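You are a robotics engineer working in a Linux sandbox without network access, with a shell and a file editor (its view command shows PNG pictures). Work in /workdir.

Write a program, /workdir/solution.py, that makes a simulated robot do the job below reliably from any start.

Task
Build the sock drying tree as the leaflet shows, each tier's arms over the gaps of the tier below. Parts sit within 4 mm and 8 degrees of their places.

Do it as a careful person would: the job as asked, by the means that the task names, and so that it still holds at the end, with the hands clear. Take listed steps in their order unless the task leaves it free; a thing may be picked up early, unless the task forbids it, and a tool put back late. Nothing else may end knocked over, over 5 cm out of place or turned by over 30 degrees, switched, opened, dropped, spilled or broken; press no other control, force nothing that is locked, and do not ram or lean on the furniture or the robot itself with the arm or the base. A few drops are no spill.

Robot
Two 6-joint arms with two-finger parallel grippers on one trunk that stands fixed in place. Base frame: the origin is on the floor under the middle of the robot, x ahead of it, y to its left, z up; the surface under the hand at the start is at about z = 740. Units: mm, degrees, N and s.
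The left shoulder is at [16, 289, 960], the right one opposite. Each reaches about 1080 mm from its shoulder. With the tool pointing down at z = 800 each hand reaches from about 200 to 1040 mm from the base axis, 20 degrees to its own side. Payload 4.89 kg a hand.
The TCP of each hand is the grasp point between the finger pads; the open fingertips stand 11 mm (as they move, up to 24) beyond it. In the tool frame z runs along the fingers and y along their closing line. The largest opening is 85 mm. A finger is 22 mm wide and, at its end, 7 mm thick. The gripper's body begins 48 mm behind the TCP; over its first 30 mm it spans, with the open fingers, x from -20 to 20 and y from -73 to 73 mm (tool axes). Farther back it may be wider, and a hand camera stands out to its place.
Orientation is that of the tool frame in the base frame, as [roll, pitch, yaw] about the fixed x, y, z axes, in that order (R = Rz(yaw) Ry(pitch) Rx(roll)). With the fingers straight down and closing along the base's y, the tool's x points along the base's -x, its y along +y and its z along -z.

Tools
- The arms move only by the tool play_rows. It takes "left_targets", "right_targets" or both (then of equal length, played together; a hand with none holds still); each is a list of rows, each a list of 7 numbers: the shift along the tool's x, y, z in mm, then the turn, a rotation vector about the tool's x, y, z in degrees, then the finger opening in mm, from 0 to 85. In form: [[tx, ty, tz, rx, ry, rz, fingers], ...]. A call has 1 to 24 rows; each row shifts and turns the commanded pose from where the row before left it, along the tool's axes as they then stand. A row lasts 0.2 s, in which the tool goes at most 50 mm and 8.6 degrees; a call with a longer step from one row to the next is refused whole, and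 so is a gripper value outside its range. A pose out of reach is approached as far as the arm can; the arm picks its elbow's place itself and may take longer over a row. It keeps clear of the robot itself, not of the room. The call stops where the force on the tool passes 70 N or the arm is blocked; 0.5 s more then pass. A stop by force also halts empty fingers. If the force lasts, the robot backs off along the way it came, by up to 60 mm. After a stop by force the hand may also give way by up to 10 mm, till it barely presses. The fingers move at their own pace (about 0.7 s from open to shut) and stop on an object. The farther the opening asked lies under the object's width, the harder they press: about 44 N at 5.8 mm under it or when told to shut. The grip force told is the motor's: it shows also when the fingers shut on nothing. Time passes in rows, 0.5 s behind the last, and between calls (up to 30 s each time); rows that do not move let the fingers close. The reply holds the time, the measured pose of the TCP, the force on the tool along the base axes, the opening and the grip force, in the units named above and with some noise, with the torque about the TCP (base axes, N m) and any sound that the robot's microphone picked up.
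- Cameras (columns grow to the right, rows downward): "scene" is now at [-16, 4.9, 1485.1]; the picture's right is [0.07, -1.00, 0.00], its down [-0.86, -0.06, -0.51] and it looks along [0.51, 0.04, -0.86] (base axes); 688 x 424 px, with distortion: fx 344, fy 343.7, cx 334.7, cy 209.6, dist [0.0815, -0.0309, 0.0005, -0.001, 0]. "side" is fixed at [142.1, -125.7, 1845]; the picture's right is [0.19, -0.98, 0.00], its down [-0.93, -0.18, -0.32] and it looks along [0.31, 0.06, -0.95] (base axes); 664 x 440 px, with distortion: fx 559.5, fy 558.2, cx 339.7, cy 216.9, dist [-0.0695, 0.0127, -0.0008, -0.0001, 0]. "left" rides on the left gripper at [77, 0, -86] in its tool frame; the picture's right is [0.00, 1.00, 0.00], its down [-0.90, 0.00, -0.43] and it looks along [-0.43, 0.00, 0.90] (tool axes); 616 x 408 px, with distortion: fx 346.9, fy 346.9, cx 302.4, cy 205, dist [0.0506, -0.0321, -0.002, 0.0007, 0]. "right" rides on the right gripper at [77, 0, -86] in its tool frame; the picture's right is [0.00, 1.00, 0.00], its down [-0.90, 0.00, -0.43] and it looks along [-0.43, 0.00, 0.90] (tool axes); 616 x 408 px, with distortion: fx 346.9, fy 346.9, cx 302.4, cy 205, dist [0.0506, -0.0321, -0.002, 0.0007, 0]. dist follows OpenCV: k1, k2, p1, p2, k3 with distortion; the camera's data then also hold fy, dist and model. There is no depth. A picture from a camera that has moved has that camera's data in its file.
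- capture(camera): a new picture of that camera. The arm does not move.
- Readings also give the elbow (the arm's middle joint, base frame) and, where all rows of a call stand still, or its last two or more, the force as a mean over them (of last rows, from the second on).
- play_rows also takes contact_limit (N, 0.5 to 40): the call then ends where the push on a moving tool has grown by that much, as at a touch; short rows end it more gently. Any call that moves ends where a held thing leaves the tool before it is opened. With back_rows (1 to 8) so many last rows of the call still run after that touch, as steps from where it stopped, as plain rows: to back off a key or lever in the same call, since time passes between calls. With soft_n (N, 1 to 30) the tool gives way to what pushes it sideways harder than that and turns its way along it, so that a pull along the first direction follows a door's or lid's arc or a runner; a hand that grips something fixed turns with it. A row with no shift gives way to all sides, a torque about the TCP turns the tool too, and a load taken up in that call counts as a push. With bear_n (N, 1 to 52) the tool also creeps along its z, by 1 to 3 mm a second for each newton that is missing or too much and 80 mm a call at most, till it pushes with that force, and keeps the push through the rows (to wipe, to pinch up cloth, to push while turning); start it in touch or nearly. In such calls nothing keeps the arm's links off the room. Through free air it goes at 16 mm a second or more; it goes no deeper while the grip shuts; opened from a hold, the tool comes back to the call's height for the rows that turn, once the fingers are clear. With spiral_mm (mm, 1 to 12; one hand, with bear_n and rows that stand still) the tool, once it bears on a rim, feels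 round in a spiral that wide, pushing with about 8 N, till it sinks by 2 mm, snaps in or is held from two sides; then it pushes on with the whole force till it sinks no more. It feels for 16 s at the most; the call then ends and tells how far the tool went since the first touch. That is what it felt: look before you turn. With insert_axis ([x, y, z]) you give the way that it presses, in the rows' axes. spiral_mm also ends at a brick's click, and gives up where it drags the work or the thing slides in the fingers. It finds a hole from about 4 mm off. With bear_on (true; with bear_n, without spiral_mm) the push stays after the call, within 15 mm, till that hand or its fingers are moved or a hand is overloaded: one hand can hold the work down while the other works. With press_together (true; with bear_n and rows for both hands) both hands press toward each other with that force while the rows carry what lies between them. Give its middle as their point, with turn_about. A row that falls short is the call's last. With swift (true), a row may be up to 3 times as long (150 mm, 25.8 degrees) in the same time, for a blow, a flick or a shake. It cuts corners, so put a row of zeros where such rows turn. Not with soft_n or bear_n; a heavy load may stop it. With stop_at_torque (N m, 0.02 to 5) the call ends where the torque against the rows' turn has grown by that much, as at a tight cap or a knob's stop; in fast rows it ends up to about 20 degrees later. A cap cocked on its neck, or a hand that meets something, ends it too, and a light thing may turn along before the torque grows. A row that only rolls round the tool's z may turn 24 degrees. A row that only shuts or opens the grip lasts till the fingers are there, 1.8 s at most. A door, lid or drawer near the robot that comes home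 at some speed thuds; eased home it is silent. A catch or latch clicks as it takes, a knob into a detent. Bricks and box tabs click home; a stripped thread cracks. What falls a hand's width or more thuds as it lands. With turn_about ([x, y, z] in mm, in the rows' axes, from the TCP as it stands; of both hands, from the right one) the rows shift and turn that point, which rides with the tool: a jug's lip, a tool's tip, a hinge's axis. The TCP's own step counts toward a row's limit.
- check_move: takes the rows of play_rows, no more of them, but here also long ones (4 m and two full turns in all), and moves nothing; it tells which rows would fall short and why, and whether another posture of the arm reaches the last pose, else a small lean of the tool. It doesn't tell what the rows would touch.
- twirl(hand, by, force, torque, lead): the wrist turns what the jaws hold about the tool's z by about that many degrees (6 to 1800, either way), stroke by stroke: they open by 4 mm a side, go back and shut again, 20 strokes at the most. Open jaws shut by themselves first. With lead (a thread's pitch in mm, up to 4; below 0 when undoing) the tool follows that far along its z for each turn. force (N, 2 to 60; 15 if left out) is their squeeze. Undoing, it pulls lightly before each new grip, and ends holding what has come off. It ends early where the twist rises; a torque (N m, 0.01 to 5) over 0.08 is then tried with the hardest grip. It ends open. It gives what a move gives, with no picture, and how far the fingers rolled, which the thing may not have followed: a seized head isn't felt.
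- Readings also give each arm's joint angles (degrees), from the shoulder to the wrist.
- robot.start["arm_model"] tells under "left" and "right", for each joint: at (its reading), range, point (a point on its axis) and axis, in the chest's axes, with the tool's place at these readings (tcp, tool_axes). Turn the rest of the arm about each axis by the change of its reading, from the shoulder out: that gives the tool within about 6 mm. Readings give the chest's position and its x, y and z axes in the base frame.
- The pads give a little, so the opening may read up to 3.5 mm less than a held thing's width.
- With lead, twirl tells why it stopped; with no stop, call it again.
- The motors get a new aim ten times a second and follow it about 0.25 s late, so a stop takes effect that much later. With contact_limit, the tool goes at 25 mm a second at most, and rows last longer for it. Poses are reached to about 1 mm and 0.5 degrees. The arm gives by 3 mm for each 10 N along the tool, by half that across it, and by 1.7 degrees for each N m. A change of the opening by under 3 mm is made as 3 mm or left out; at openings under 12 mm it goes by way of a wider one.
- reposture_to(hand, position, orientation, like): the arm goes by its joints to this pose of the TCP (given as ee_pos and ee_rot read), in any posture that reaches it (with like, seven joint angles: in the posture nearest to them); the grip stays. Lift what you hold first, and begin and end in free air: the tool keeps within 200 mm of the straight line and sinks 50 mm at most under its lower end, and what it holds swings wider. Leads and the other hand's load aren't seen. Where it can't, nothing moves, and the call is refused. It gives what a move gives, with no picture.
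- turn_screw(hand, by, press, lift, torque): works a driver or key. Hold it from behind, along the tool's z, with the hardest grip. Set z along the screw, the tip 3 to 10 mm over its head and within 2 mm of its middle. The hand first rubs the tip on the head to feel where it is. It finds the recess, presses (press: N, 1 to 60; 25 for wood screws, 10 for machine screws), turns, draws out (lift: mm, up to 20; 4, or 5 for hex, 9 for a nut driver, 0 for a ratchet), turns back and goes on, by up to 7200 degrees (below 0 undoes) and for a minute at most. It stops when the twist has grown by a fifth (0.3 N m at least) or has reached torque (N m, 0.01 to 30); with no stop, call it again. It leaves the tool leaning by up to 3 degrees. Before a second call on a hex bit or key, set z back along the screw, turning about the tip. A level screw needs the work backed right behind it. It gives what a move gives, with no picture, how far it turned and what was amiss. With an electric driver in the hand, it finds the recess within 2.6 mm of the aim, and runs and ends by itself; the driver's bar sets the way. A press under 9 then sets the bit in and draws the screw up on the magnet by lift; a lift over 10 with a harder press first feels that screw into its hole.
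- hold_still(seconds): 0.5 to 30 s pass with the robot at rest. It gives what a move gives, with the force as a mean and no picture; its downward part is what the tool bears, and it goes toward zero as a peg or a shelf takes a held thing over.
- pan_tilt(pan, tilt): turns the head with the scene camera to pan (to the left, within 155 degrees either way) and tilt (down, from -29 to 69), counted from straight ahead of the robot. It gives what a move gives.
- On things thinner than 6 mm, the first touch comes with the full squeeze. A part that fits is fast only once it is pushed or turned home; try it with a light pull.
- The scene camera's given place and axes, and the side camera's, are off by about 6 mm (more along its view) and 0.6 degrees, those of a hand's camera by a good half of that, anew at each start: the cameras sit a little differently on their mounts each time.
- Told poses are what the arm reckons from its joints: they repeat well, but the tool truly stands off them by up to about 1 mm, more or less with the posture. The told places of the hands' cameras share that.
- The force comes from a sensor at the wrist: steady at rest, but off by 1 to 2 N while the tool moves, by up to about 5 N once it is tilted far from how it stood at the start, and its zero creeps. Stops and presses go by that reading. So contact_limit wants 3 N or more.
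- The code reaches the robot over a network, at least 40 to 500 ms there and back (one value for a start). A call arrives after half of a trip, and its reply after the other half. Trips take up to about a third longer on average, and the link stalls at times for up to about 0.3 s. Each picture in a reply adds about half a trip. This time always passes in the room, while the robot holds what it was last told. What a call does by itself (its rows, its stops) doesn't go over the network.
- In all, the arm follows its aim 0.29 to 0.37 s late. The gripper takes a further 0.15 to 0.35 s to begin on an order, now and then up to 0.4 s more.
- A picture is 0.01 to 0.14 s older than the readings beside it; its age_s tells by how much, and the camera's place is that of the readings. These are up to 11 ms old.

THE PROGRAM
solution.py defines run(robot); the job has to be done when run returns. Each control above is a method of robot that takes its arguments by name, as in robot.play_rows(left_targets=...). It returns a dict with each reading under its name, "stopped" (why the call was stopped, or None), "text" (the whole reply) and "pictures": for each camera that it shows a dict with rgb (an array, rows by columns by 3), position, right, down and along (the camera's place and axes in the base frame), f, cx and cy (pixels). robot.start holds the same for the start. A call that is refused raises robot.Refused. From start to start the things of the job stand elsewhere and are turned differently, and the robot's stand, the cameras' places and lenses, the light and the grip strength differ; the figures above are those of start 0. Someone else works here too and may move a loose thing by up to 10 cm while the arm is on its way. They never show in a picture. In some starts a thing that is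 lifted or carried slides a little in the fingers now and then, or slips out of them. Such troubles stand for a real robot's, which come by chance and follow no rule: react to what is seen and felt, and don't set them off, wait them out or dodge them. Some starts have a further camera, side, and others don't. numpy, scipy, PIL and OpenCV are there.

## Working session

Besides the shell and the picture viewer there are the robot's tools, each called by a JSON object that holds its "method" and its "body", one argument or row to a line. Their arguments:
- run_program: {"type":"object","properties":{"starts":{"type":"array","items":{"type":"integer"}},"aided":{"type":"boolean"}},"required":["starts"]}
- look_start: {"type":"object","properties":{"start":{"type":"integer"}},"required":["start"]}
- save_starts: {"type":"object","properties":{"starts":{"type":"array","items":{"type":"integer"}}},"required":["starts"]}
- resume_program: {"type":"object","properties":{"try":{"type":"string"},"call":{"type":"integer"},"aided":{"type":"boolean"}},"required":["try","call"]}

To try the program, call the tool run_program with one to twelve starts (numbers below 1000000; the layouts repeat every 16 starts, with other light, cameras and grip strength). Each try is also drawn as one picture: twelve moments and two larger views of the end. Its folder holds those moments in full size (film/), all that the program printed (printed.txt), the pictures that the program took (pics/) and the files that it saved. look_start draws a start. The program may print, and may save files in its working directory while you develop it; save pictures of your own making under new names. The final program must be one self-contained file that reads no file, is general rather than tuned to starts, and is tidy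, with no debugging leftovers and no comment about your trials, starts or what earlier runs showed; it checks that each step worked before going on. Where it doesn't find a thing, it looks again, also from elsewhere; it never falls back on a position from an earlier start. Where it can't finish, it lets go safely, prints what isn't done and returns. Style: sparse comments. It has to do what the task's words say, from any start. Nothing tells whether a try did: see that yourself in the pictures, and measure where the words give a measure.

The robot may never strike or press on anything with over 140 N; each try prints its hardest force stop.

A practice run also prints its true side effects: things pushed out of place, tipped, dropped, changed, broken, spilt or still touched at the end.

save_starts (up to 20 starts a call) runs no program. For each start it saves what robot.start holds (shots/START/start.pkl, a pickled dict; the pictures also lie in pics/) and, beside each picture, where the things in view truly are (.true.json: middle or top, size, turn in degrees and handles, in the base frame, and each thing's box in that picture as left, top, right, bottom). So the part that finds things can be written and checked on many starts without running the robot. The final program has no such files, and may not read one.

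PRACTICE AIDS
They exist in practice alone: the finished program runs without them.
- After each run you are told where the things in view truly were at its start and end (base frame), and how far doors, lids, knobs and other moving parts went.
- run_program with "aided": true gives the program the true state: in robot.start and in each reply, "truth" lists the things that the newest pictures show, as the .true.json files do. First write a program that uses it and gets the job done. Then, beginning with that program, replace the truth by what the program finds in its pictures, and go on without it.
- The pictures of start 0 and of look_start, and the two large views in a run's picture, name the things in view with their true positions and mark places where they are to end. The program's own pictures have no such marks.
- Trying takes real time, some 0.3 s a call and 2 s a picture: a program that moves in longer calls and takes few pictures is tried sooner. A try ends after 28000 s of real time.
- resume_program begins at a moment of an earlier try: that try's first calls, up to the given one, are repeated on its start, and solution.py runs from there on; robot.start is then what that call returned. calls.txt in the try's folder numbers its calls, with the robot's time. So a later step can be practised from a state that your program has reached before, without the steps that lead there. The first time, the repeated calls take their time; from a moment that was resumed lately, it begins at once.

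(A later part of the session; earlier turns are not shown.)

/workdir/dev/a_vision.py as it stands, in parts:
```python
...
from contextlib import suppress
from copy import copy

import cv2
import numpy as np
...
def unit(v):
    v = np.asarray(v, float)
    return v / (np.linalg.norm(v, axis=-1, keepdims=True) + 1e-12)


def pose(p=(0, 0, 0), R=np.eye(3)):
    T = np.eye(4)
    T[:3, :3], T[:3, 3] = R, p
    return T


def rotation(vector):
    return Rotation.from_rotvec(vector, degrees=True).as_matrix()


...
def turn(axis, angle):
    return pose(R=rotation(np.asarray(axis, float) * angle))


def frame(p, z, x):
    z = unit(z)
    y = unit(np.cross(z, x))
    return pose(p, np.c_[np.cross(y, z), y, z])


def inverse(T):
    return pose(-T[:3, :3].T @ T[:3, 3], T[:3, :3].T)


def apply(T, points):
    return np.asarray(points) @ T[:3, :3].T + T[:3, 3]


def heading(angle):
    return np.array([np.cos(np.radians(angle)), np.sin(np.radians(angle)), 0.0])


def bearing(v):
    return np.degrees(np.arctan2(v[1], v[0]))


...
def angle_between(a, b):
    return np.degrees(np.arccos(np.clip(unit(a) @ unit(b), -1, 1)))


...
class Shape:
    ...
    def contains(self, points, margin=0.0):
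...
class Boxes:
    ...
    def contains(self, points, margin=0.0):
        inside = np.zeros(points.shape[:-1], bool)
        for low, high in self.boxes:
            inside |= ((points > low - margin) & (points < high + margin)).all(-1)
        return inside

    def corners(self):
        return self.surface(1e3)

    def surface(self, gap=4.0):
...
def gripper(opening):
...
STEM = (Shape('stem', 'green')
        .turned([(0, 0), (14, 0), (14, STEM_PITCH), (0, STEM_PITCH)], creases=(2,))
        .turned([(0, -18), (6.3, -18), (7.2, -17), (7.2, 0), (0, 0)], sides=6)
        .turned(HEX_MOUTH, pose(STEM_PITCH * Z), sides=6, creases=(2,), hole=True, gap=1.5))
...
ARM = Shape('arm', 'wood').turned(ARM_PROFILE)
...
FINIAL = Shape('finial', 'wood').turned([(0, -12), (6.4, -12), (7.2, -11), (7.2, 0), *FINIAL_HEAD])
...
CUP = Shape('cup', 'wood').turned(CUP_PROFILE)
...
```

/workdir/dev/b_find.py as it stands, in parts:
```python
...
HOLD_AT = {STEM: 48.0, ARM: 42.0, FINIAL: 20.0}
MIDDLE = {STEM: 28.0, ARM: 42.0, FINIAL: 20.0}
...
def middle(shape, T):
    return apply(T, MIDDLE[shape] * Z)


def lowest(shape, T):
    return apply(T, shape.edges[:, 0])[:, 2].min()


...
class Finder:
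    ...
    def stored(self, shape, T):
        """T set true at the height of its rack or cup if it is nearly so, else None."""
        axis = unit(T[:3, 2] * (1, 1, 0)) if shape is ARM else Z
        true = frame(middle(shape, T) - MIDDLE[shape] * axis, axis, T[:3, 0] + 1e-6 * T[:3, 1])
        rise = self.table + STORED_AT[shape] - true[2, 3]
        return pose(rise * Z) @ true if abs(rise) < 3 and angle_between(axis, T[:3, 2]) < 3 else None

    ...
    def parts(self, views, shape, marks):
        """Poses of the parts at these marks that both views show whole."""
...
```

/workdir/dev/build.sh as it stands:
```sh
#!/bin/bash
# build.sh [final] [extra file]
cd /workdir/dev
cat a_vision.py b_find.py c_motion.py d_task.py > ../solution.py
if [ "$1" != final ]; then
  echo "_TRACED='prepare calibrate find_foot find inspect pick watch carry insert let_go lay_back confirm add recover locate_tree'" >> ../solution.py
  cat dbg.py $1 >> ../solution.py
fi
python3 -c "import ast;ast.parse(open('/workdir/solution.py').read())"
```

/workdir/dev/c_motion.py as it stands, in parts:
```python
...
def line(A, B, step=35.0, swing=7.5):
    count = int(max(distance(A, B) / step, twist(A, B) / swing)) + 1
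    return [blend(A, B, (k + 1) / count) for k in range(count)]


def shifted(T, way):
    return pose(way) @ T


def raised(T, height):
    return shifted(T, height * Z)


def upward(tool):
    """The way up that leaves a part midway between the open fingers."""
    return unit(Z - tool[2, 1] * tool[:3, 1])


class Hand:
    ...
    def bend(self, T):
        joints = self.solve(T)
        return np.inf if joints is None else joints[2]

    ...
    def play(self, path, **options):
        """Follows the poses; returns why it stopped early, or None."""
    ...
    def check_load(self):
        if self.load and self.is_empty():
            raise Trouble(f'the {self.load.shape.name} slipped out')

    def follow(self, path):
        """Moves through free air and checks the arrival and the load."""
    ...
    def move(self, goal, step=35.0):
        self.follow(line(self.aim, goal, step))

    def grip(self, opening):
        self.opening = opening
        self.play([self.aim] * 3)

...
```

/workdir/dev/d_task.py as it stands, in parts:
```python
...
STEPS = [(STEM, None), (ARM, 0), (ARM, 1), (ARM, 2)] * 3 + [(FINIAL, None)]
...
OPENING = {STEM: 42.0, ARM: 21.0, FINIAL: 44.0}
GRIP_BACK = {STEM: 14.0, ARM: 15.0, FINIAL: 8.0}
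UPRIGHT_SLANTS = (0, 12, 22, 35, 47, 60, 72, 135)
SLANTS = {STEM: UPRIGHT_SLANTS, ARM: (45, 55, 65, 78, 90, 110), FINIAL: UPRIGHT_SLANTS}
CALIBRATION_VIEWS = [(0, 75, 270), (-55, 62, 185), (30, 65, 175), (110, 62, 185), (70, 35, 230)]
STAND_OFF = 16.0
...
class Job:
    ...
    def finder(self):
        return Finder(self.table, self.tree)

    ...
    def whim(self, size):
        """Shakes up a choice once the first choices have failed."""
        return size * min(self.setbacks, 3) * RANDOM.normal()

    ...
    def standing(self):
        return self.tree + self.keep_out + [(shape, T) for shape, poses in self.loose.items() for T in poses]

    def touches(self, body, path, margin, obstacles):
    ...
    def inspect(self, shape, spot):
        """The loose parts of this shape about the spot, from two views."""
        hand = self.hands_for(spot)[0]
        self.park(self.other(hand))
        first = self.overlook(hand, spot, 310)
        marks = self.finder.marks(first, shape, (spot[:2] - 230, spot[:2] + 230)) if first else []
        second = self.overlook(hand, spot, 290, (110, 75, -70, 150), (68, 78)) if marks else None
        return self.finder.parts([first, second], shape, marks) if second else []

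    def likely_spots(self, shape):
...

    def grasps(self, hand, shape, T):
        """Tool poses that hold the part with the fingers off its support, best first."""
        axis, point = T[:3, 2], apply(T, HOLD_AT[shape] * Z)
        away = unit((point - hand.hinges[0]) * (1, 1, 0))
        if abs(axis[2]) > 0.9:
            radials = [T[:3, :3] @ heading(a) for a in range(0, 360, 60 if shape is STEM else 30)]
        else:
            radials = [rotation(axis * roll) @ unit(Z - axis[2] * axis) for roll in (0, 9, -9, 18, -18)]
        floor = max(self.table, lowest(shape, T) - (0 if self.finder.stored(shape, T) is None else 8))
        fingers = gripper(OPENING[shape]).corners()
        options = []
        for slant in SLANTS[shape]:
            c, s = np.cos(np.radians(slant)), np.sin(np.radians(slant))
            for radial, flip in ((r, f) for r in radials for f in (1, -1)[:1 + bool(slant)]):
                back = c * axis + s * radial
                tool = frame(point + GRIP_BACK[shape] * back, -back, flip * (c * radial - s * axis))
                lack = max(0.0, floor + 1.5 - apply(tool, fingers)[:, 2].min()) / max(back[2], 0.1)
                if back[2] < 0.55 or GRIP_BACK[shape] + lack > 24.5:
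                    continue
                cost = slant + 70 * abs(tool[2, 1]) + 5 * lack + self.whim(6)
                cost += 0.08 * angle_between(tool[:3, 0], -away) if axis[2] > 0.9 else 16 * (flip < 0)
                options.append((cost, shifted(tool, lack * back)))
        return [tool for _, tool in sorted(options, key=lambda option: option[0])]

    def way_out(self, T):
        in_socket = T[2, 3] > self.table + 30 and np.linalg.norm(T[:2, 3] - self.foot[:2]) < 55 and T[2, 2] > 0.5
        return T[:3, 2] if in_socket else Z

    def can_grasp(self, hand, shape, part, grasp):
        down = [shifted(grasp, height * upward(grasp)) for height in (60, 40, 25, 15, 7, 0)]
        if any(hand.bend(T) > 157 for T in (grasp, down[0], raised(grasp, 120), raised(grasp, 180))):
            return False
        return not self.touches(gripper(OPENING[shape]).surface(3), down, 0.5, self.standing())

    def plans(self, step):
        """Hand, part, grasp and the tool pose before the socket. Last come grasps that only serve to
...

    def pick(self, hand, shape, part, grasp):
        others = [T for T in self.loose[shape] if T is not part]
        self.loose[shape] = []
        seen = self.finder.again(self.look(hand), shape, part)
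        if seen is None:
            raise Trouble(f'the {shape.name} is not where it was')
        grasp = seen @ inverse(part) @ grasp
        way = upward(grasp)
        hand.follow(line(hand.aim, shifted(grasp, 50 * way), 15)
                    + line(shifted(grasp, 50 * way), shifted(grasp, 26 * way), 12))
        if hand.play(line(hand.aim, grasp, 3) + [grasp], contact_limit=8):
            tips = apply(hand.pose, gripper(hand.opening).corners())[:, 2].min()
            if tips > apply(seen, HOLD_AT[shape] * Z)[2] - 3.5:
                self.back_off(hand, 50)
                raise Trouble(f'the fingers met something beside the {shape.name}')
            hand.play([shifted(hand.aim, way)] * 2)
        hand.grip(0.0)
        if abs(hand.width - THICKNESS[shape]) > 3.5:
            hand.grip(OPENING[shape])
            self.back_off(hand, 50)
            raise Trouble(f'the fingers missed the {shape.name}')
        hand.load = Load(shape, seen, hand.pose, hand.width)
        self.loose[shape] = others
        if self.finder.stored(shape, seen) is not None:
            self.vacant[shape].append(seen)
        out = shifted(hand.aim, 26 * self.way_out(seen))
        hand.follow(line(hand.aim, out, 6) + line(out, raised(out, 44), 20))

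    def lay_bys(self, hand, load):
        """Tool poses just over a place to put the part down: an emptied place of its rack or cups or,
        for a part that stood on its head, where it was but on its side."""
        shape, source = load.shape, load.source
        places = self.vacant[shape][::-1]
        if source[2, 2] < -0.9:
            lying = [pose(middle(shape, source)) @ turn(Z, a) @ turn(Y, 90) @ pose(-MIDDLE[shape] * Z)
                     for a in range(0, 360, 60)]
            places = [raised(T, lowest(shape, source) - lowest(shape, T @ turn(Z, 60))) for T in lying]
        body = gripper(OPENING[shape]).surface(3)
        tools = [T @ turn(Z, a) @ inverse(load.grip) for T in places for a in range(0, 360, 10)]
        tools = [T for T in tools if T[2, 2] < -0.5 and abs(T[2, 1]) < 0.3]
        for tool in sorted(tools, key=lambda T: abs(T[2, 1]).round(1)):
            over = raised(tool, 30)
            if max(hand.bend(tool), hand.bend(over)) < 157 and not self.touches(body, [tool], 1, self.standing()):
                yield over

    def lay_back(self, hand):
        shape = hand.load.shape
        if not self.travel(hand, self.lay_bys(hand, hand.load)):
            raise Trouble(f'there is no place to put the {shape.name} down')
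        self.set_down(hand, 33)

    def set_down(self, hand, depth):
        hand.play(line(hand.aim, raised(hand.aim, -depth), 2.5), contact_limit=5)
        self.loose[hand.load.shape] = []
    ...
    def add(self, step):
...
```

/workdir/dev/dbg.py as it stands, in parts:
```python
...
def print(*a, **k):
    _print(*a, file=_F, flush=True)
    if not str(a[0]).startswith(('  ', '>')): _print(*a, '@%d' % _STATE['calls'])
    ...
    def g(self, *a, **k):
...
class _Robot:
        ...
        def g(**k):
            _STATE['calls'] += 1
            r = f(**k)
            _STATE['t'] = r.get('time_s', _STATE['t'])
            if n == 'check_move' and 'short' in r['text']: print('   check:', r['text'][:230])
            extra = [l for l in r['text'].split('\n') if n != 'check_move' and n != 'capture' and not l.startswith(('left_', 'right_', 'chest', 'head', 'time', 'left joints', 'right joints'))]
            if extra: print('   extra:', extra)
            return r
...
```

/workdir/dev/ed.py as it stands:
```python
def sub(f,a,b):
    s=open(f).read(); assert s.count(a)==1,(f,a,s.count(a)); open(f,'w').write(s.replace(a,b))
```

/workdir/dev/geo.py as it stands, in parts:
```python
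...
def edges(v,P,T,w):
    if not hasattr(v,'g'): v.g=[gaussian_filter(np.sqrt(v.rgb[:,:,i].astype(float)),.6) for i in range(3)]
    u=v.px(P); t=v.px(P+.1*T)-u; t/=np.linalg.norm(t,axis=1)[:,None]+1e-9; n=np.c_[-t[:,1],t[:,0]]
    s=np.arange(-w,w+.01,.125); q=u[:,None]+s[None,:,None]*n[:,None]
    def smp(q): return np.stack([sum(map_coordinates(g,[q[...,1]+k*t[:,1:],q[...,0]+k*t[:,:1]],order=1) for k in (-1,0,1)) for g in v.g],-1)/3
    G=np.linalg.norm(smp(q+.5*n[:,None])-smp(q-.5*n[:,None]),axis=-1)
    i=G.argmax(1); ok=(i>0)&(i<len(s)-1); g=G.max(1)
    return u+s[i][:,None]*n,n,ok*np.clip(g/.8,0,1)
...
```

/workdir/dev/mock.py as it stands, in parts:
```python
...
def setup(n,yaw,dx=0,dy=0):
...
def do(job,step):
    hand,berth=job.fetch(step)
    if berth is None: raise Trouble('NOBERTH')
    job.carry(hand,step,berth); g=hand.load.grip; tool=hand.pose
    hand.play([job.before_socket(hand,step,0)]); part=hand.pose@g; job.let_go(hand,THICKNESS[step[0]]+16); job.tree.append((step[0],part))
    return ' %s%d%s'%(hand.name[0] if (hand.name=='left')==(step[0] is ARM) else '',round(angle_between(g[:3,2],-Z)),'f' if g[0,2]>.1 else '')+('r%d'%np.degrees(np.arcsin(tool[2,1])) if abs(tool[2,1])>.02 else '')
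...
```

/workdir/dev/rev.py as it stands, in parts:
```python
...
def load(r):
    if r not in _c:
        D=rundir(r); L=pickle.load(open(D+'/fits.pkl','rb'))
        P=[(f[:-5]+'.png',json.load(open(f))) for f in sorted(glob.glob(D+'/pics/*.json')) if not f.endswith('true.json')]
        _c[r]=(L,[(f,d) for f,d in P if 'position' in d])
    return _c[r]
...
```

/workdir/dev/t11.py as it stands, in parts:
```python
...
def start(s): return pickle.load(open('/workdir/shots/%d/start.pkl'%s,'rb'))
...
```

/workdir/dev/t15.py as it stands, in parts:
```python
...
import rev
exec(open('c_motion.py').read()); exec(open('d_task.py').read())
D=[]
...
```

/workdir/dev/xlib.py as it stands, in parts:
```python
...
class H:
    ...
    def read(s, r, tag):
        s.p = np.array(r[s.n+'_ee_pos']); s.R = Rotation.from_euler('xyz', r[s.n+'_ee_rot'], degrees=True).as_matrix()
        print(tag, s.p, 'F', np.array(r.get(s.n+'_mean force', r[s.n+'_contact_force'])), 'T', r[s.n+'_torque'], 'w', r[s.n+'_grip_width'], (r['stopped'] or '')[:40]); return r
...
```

View /tmp/v.png

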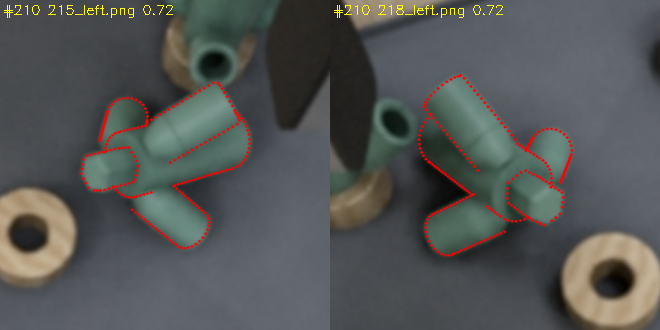

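```bash
cd /workdir/dev; python3 - <<'EOF'
from ed import sub
f='d_task.py'
sub(f,"""        return self.tree + self.keep_out + [(shape, T) for shape, poses in self.loose.items() for T in poses]
""","""        cups = self.vacant[STEM] + [T for T in self.loose[STEM] if self.finder.stored(STEM, T) is not None]
        loose = [(shape, T) for shape, poses in self.loose.items() for T in poses]
        return self.tree + self.keep_out + loose + [(CUP, T) for T in cups]
""")
EOF
cat > mock3.py <<'EOF'
"""stray stems on the tray: mock3.py "[(layout,step),..]" """
import sys
exec(open('/workdir/dev/mock.py').read().split("if __name__")[0])
def stray(job,cup,tilt,rng):
    for _ in range(1000):
        p=cup[:3,3]+rng.uniform(35,90)*heading(rng.uniform(0,360))
        T=pose(p)@turn(Z,rng.uniform(0,360))@turn(Y,tilt)@turn(Z,60)@pose(-MIDDLE[STEM]*Z)
        T=raised(T,744-lowest(STEM,T)); pts=apply(T,STEM.edges[::5,0])
        if not any(s.contains(apply(inverse(P),pts),0).any() for s,P in job.standing()): return T
def two(a):
    n,k=a; rng=np.random.default_rng(n*100+k); job=setup(n,0); step=STEPS[k]
    for st in STEPS[:k]: do(job,st)
    cup=job.loose[STEM].pop(0); job.vacant[STEM].append(cup); rest=job.loose[STEM]; out='%s x%d:'%(a,cup[0,3]); t=time.process_time()
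    for tilt in (66,66,66,113,113,113,113,180):
        job.loose[STEM]=rest; T=stray(job,cup,tilt,rng); job.loose[STEM]=[T]+rest
        pl=next((p for p in job.plans(step) if p[1] is T),None)
        if pl is None: out+=' NONE(%d)'%bearing(T[:3,2]); continue
        hand,part,grasp,berth=pl; g=inverse(grasp)@part
        out+=' %s%s%d'%('' if berth is not None else 'LAY',hand.name[0],round(angle_between(g[:3,2],-Z)))
    return out+' cpu %.0f'%(time.process_time()-t)
if __name__=='__main__':
    from multiprocessing import Pool
    cv2.setNumThreads(1)
    with Pool(2) as p:
        for s in p.imap(two,eval(sys.argv[1])): print(s,flush=True)
EOF
timeout 560 python3 mock3.py "[(n,k) for n,k in zip(range(16),[0,4,8]*6)]"
```

```text
(0, 0) x298: l12 l12 l12 NONE(-165) NONE(10) l72 l60 NONE(48) cpu 107
(1, 4) x427: l12 l47 l35 l60 l60 r60 NONE(21) NONE(-63) cpu 42
(2, 8) x610: l12 l12 l12 l60 l60 l60 l72 NONE(-127) cpu 2
(3, 0) x348: l72 l60 l72 r60 NONE(37) l72 r72 NONE(-38) cpu 60
(4, 4) x520: l12 l22 l12 l60 l72 l60 l60 NONE(3) cpu 19
(5, 8) x530: l12 l47 l22 l60 l60 l72 l60 NONE(-148) cpu 2
(6, 0) x344: l12 l47 l12 NONE(132) l72 NONE(125) NONE(5) NONE(-111) cpu 107
(7, 4) x463: NONE(-113) NONE(150) l35 l60 l60 NONE(107) l60 NONE(-33) cpu 80
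(8, 8) x496: l35 l12 l47 l60 l60 l60 l60 NONE(6) cpu 3
(9, 0) x344: l60 l12 NONE(-33) l72 NONE(71) l72 l60 NONE(-53) cpu 96
(10, 4) x471: l12 l12 NONE(-87) NONE(-88) l60 l60 l60 NONE(-92) cpu 74
(11, 8) x659: l12 l12 l12 l60 l72 l60 NONE(-61) NONE(78) cpu 8
(12, 0) x417: l12 l12 l47 NONE(84) l60 l60 l60 NONE(-177) cpu 65
(13, 4) x500: l47 l47 l12 l60 NONE(179) l60 l60 NONE(60) cpu 40
(14, 8) x540: l12 l12 l12 l60 l60 l72 l60 NONE(-34) cpu 2
(15, 0) x568: l12 l12 l22 l60 NONE(75) l72 l72 NONE(-177) cpu 48
```

```bash
cd /workdir/dev; python3 - <<'EOF'
from ed import sub
f='d_task.py'
s=open(f).read()
a=s.index('    def lay_bys(self'); b=s.index('    def lay_back(self')
new='''    def lay_bys(self, hand, load):
        """Tool poses just over a place to put the part down: an emptied place of its rack or cups, or near
        where it lay, turned so that it can be taken afresh."""
        def usable(place):
            tool = place @ inverse(load.grip)
            return (tool[2, 2] < -0.5 and max(hand.bend(tool), hand.bend(raised(tool, 30))) < 157
                    and not self.touches(body, [tool], 1, others))

        shape, source = load.shape, load.source
        body = gripper(OPENING[shape]).surface(3)
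        others = [(other, T) for other, T in self.standing() if T is not source]
        rolled = [T @ turn(Z, a) for T in self.vacant[shape][::-1] for a in range(0, 360, 10)]
        for roll, place in sorted(((abs((T @ inverse(load.grip))[2, 1]), T) for T in rolled), key=lambda p: p[0] // 0.1):
            if roll < 0.3 and usable(place):
                yield raised(place @ inverse(load.grip), 30)
        centre = middle(shape, source)
        outward = unit((centre - self.foot) * (1, 1, 0))
        for shift, aside in ((s, a) for s in (30, 0, 70) for a in (0, 40, -40, 80, -80)):
            yaw = bearing(outward) + aside - bearing(source[:3, 2])
            place = pose(centre + shift * outward) @ turn(Z, yaw) @ pose(-centre) @ source
            free = not self.touches(shape.edges[::5, 0], [raised(place, 8)], 4, others)
            if free and usable(place) and any(self.holds(shape, place, others)):
                yield raised(place @ inverse(load.grip), 30)

'''
print(s[s.index('    def can_grasp'):s.index('    def pick(')])
EOF
```

```text
    def can_grasp(self, hand, shape, part, grasp):
        down = [shifted(grasp, height * upward(grasp)) for height in (60, 40, 25, 15, 7, 0)]
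        if any(hand.bend(T) > 157 for T in (grasp, down[0], raised(grasp, 120), raised(grasp, 180))):
            return False
        return not self.touches(gripper(OPENING[shape]).surface(3), down, 0.5, self.standing())

    def plans(self, step):
        """Hand, part, grasp and the tool pose before the socket. Last come grasps that only serve to
        lay a stray part back."""
        shape = step[0]
        for direct in (True, False):
            for part in list(self.loose[shape]):
                for hand in self.hands_for(part[:3, 3]):
                    for grasp in self.grasps(hand, shape, part):
                        if not self.can_grasp(hand, shape, part, grasp):
                            continue
                        load = Load(shape, part, grasp, THICKNESS[shape])
                        berth = next(self.berths(hand, step, load, 16) if direct else self.lay_bys(hand, load), None)
                        if berth is not None:
                            yield hand, part, grasp, berth if direct else None
```

```bash
cd /workdir/dev; python3 - <<'EOF'
from ed import sub
f='d_task.py'
s=open(f).read()
a=s.index('    def lay_bys(self'); b=s.index('    def lay_back(self')
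new='''    def turned_places(self, shape, source):
        """Free places beside a stray part where it would point away from the tree."""
        centre = middle(shape, source)
        outward = unit((centre - self.foot) * (1, 1, 0))
        yaw = bearing(outward) - bearing(source[:3, 2]) + self.whim(10)
        places = [pose(centre + shift * outward) @ turn(Z, yaw + aside) @ pose(-centre) @ source
                  for shift in (30, 70, 0) for aside in (0, 45, -45)]
        others = [(other, T) for other, T in self.standing() if T is not source]
        return [T for T in places if not self.touches(shape.edges[::5, 0], [raised(T, 10)], 6, others)]

    def lay_bys(self, hand, load):
        """Tool poses just over a place to put the part down, best an emptied one of its rack or cups."""
        shape = load.shape
        body = gripper(OPENING[shape]).surface(3)
        others = [(other, T) for other, T in self.standing() if T is not load.source]
        tools = [T @ turn(Z, a) @ inverse(load.grip) for T in self.vacant[shape][::-1] for a in range(0, 360, 10)]
        tools = sorted((T for T in tools if T[2, 2] < -0.5 and abs(T[2, 1]) < 0.3), key=lambda T: abs(T[2, 1]).round(1))
        for tool in tools + [T @ inverse(load.grip) for T in self.turned_places(shape, load.source)]:
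            over = raised(tool, 30)
            if max(hand.bend(tool), hand.bend(over)) < 157 and not self.touches(body, [tool], 1, others):
                yield over

'''
open(f,'w').write(s[:a]+new+s[b:])
sub(f,"UPRIGHT_SLANTS = (0, 12, 22, 35, 47, 60, 72, 135)","UPRIGHT_SLANTS = (0, 12, 22, 35, 47, 60, 72, 100, 125)")
sub(f,"""        hand.follow(line(hand.aim, shifted(grasp, 50 * way), 15)
                    + line(shifted(grasp, 50 * way), shifted(grasp, 26 * way), 12))
        if hand.play(line(hand.aim, grasp, 3) + [grasp], contact_limit=8):
""","""        hand.move(shifted(grasp, 48 * way), 15)
        if hand.play(line(hand.aim, grasp, 3.5) + [grasp], contact_limit=8):
""")
sub(f,"""        return self.finder.parts([first, second], shape, marks) if second else []
""","""        if second and shape is STEM and self.lost_at is not None:
            self.loose[FINIAL] = self.finder.parts([first, second], FINIAL, self.finder.marks(first, FINIAL, box))
        return self.finder.parts([first, second], shape, marks) if second else []
""")
sub(f,"""        marks = self.finder.marks(first, shape, (spot[:2] - 230, spot[:2] + 230)) if first else []
""","""        box = spot[:2] - 230, spot[:2] + 230
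        marks = self.finder.marks(first, shape, box) if first else []
""")
EOF
timeout 560 python3 mock3.py "[(n,8) for n in range(16)]"
```

```text
(0, 8) x482: l12 l12 l12 l60 LAYl100 l60 l72 NONE(48) cpu 8
(1, 8) x513: l12 l12 l12 l60 l60 l60 l60 NONE(-129) cpu 1
(2, 8) x610: l12 l12 l12 l60 l60 l60 l72 NONE(-127) cpu 1
(3, 8) x532: l12 l12 l22 LAYl100 r60 l60 l72 NONE(-27) cpu 10
(4, 8) x596: l12 l12 l12 LAYl100 l60 l60 l60 NONE(-44) cpu 9
(5, 8) x530: l12 l47 l22 l60 l60 l72 l60 NONE(-148) cpu 2
(6, 8) x528: l12 l12 l12 NONE(78) l60 NONE(68) l60 NONE(105) cpu 17
(7, 8) x560: l22 l12 l22 l60 l60 l60 l60 NONE(-142) cpu 2
(8, 8) x496: l35 l12 l47 l60 l60 l60 l60 NONE(6) cpu 2
(9, 8) x528: l60 l12 l12 NONE(-86) l60 l60 NONE(68) NONE(-103) cpu 15
(10, 8) x541: l12 l22 l12 l60 LAYl125 l60 LAYl100 NONE(129) cpu 11
(11, 8) x659: l12 l12 l12 l60 l72 l60 LAYl100 NONE(78) cpu 7
(12, 8) x600: l47 l12 l12 l72 NONE(-82) LAYl125 LAYl125 NONE(51) cpu 15
(13, 8) x593: l12 l12 l47 l72 l60 l72 l60 NONE(-56) cpu 2
(14, 8) x540: l12 l12 l12 l60 l60 l72 l60 NONE(-34) cpu 2
(15, 8) x752: l22 l12 l12 l60 LAYl125 LAYl100 l60 NONE(-137) cpu 6
```

```bash
cd /workdir/dev; python3 - <<'EOF'
from ed import sub
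f='d_task.py'
s=open(f).read()
a=s.index('    def grasps(self'); b=s.index('    def way_out(self')
new='''    def grasps(self, hand, shape, T):
        """Tool poses that hold the part with the fingers off its support, best first."""
        axis, point = T[:3, 2], apply(T, HOLD_AT[shape] * Z)
        away = unit((point - hand.hinges[0]) * (1, 1, 0))
        if abs(axis[2]) > 0.9:
            radials = [T[:3, :3] @ heading(a) for a in range(0, 360, 60 if shape is STEM else 30)]
        else:
            radials = [rotation(axis * roll) @ unit(Z - axis[2] * axis) for roll in (0, 9, -9, 18, -18)]
        stray = self.finder.stored(shape, T) is None
        floor = max(self.table, lowest(shape, T) - (0 if stray else 8))
        fingers = gripper(OPENING[shape]).corners()
        options = []
        for slant, radial, along in product(SLANTS[shape], radials, STRAY_HOLDS[shape] if stray else [0]):
            c, s = np.cos(np.radians(slant)), np.sin(np.radians(slant))
            back = c * axis + s * radial
            for flip in (1, -1) if slant else [1]:
                tool = frame(point + along * axis + GRIP_BACK[shape] * back, -back, flip * (c * radial - s * axis))
                lack = max(0.0, floor + 1.5 - apply(tool, fingers)[:, 2].min()) / max(back[2], 0.1)
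                if back[2] < 0.55 or GRIP_BACK[shape] + lack > 24.5:
                    continue
                cost = slant + 70 * abs(tool[2, 1]) + 5 * lack + 25 * bool(along) + self.whim(6)
                cost += 0.08 * angle_between(tool[:3, 0], -away) if axis[2] > 0.9 else 16 * (flip < 0)
                options.append((cost, shifted(tool, lack * back)))
        return [tool for _, tool in sorted(options, key=lambda option: option[0])]

'''
open(f,'w').write(s[:a]+new+s[b:])
sub(f,"CALIBRATION_VIEWS = ","STRAY_HOLDS = {STEM: (0, -11), ARM: (0, 28, -32), FINIAL: (0,)}\nCALIBRATION_VIEWS = ")
sub('a_vision.py',"from copy import copy\n","from copy import copy\nfrom itertools import product\n")
EOF
timeout 570 python3 mock3.py "[(n,8) for n in (0,3,4,6,9,10,12,15)]";  timeout 400 python3 mock2.py "[(2,3,90,1),(5,6,90,1),(7,9,90,1),(4,11,90,0)]"
```

```text
(0, 8) x482: l12 l12 l12 l60 l60 l60 l72 NONE(48) cpu 3
(3, 8) x532: l12 l12 l22 l60 r60 l60 l72 NONE(-27) cpu 5
(4, 8) x596: l12 l12 l12 l60 l60 l60 l60 NONE(-44) cpu 3
(6, 8) x528: l12 l12 l12 l60 l60 l60 l60 NONE(105) cpu 7
(9, 8) x528: l60 l12 l12 NONE(-86) l60 l60 l60 NONE(-103) cpu 18
(10, 8) x541: l12 l22 l12 l60 l60 l60 LAYl100 NONE(129) cpu 10
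(12, 8) x600: l47 l12 l12 l72 NONE(-82) LAYl125 LAYl125 NONE(51) cpu 25
(15, 8) x752: l22 l12 l12 l60 LAYl125 LAYl100 l60 NONE(-137) cpu 11
(2, 3, 90, 1) arm: NONE NONE NONE NONE NONE NONE NONE NONE cpu 41
(5, 6, 90, 1) arm: NONE NONE NONE NONE NONE NONE NONE NONE cpu 44
(7, 9, 90, 1) arm: NONE NONE NONE NONE NONE NONE NONE NONE cpu 24
(4, 11, 90, 0) arm: r65/19 r45/21 r45/21 r55/20 r45/21 r78/23 r45/21 r65/19 cpu 2
```

```bash
cd /workdir/dev; cat > /tmp/w2.py <<'EOF'
exec(open('/workdir/dev/mock2.py').read().split("if __name__")[0])
import collections
n,k=2,3; rng=np.random.default_rng(n*100+k); job=setup(n,0); step=STEPS[k]
for st in STEPS[:k]: do(job,st)
body=gripper(21).surface(3)
for i in range(5):
    T=stray(job,ARM,90,rng,True); job.loose[ARM]=[T]; c=collections.Counter(); c2=collections.Counter()
    for g in job.grasps(job.right,ARM,T):
        for cc,way in ((c,upward(g)),(c2,-g[:3,2])):
            down=[shifted(g,h*way) for h in (60,40,25,15,7,0)]
            cc[tuple(sorted({(s.name if P is not T else 'self') for s,P in job.tree+[(ARM,T)] if job.touches(body,down,.5,[(s,P)])}))]+=1
    print((middle(ARM,T)-job.foot).round(),T[:3,2].round(1),dict(c),'\n    axial',dict(c2))
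EOF
python3 /tmp/w2.py
```

```text
Traceback (most recent call last):
  File "/tmp/w2.py", line 1, in <module>
    exec(open('/workdir/dev/mock2.py').read().split("if __name__")[0])
    ~~~~^^^^^^^^^^^^^^^^^^^^^^^^^^^^^^^^^^^^^^^^^^^^^^^^^^^^^^^^^^^^^^
  File "<string>", line 2
    exec(open('/workdir/dev/mock.py').read().split("
                                                   ^
SyntaxError: unterminated string literal (detected at line 2)
```

```bash
cd /workdir/dev; sed -i '1s/.*/exec(open("\/workdir\/dev\/mock2.py").read().rsplit("if __name__",1)[0])/' /tmp/w2.py; python3 /tmp/w2.py
```

```text
[ 60.  37. -16.] [0.1 1.  0. ] {('arm', 'foot'): 40, ('arm', 'foot', 'stem'): 20} 
    axial {('foot',): 7, ('arm', 'foot'): 33, ('arm', 'foot', 'stem'): 20}
[-52. -47. -16.] [-0.9  0.4  0. ] {('foot',): 26, ('foot', 'stem'): 14, ('arm', 'foot'): 8, ('arm', 'foot', 'stem'): 12} 
    axial {('foot',): 28, ('foot', 'stem'): 12, ('arm', 'foot'): 8, ('arm', 'foot', 'stem'): 12}
[-15. -68. -16.] [ 0.7 -0.7  0. ] {('arm', 'foot'): 18, ('arm', 'foot', 'stem'): 42} 
    axial {('arm', 'foot'): 28, ('foot',): 2, ('arm', 'foot', 'stem'): 30}
[ 27.  65. -16.] [0.7 0.7 0. ] {('arm', 'foot'): 47, ('foot',): 2, ('arm', 'foot', 'stem'): 11} 
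    axial {('foot',): 11, ('arm', 'foot'): 38, ('arm', 'foot', 'stem'): 11}
[ -5. -70. -16.] [ 0.6 -0.8  0. ] {('arm', 'foot'): 46, ('arm', 'foot', 'stem'): 14} 
    axial {('arm', 'foot'): 42, ('foot',): 4, ('arm', 'foot', 'stem'): 14}
```

```bash
cd /workdir/dev; cat > x_lift.py <<'EOF'

# ---- fault injection: stems and finial only, each dropped once just over its cup
STEPS[:] = [(STEM, None)] * 3 + [(FINIAL, None)]
_FA = {'done': set(), 'rng': None}
_follow0, _add0 = Hand.follow, Job.add
def _add1(self, step):
    if _FA['rng'] is None: _FA['rng'] = np.random.default_rng(int(self.robot.start['pictures']['scene']['rgb'].sum()) + _SEED)
    _FA['k'] = len(self.tree) - 1
    return _add0(self, step)
Job.add = _add1
def _follow1(self, path):
    import sys
    if self.load and sys._getframe(1).f_code.co_name == 'pick' and _FA['k'] not in _FA['done']:
        rng = _FA['rng']; _FA['done'].add(_FA['k'])
        up = raised(self.aim, rng.uniform(26, 60)); side = shifted(up, rng.uniform(3, 10) * heading(rng.uniform(0, 360))) @ turn(Y, rng.normal() * 6)
        self.play(line(self.aim, up, 8) + line(up, side, 8))
        self.grip(self.width + 22); self.grip(0.0)
        odd = [(t['centre'], t['yaw'], t['tilt']) for t in self.robot._r.capture(camera='scene').get('truth', []) + self.robot._r.capture(camera=self.name).get('truth', []) if t['name'] in ('tree stem', 'wooden finial') and t['tilt'] > 3]
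        print('INJ', self.load.shape.name, _FA['k'], sorted(set(map(str, odd))))
        self.check_load()
    return _follow0(self, path)
Hand.follow = _follow1
_SEED = 1
EOF
./build.sh x_lift.py
```

```text
(no output)
```

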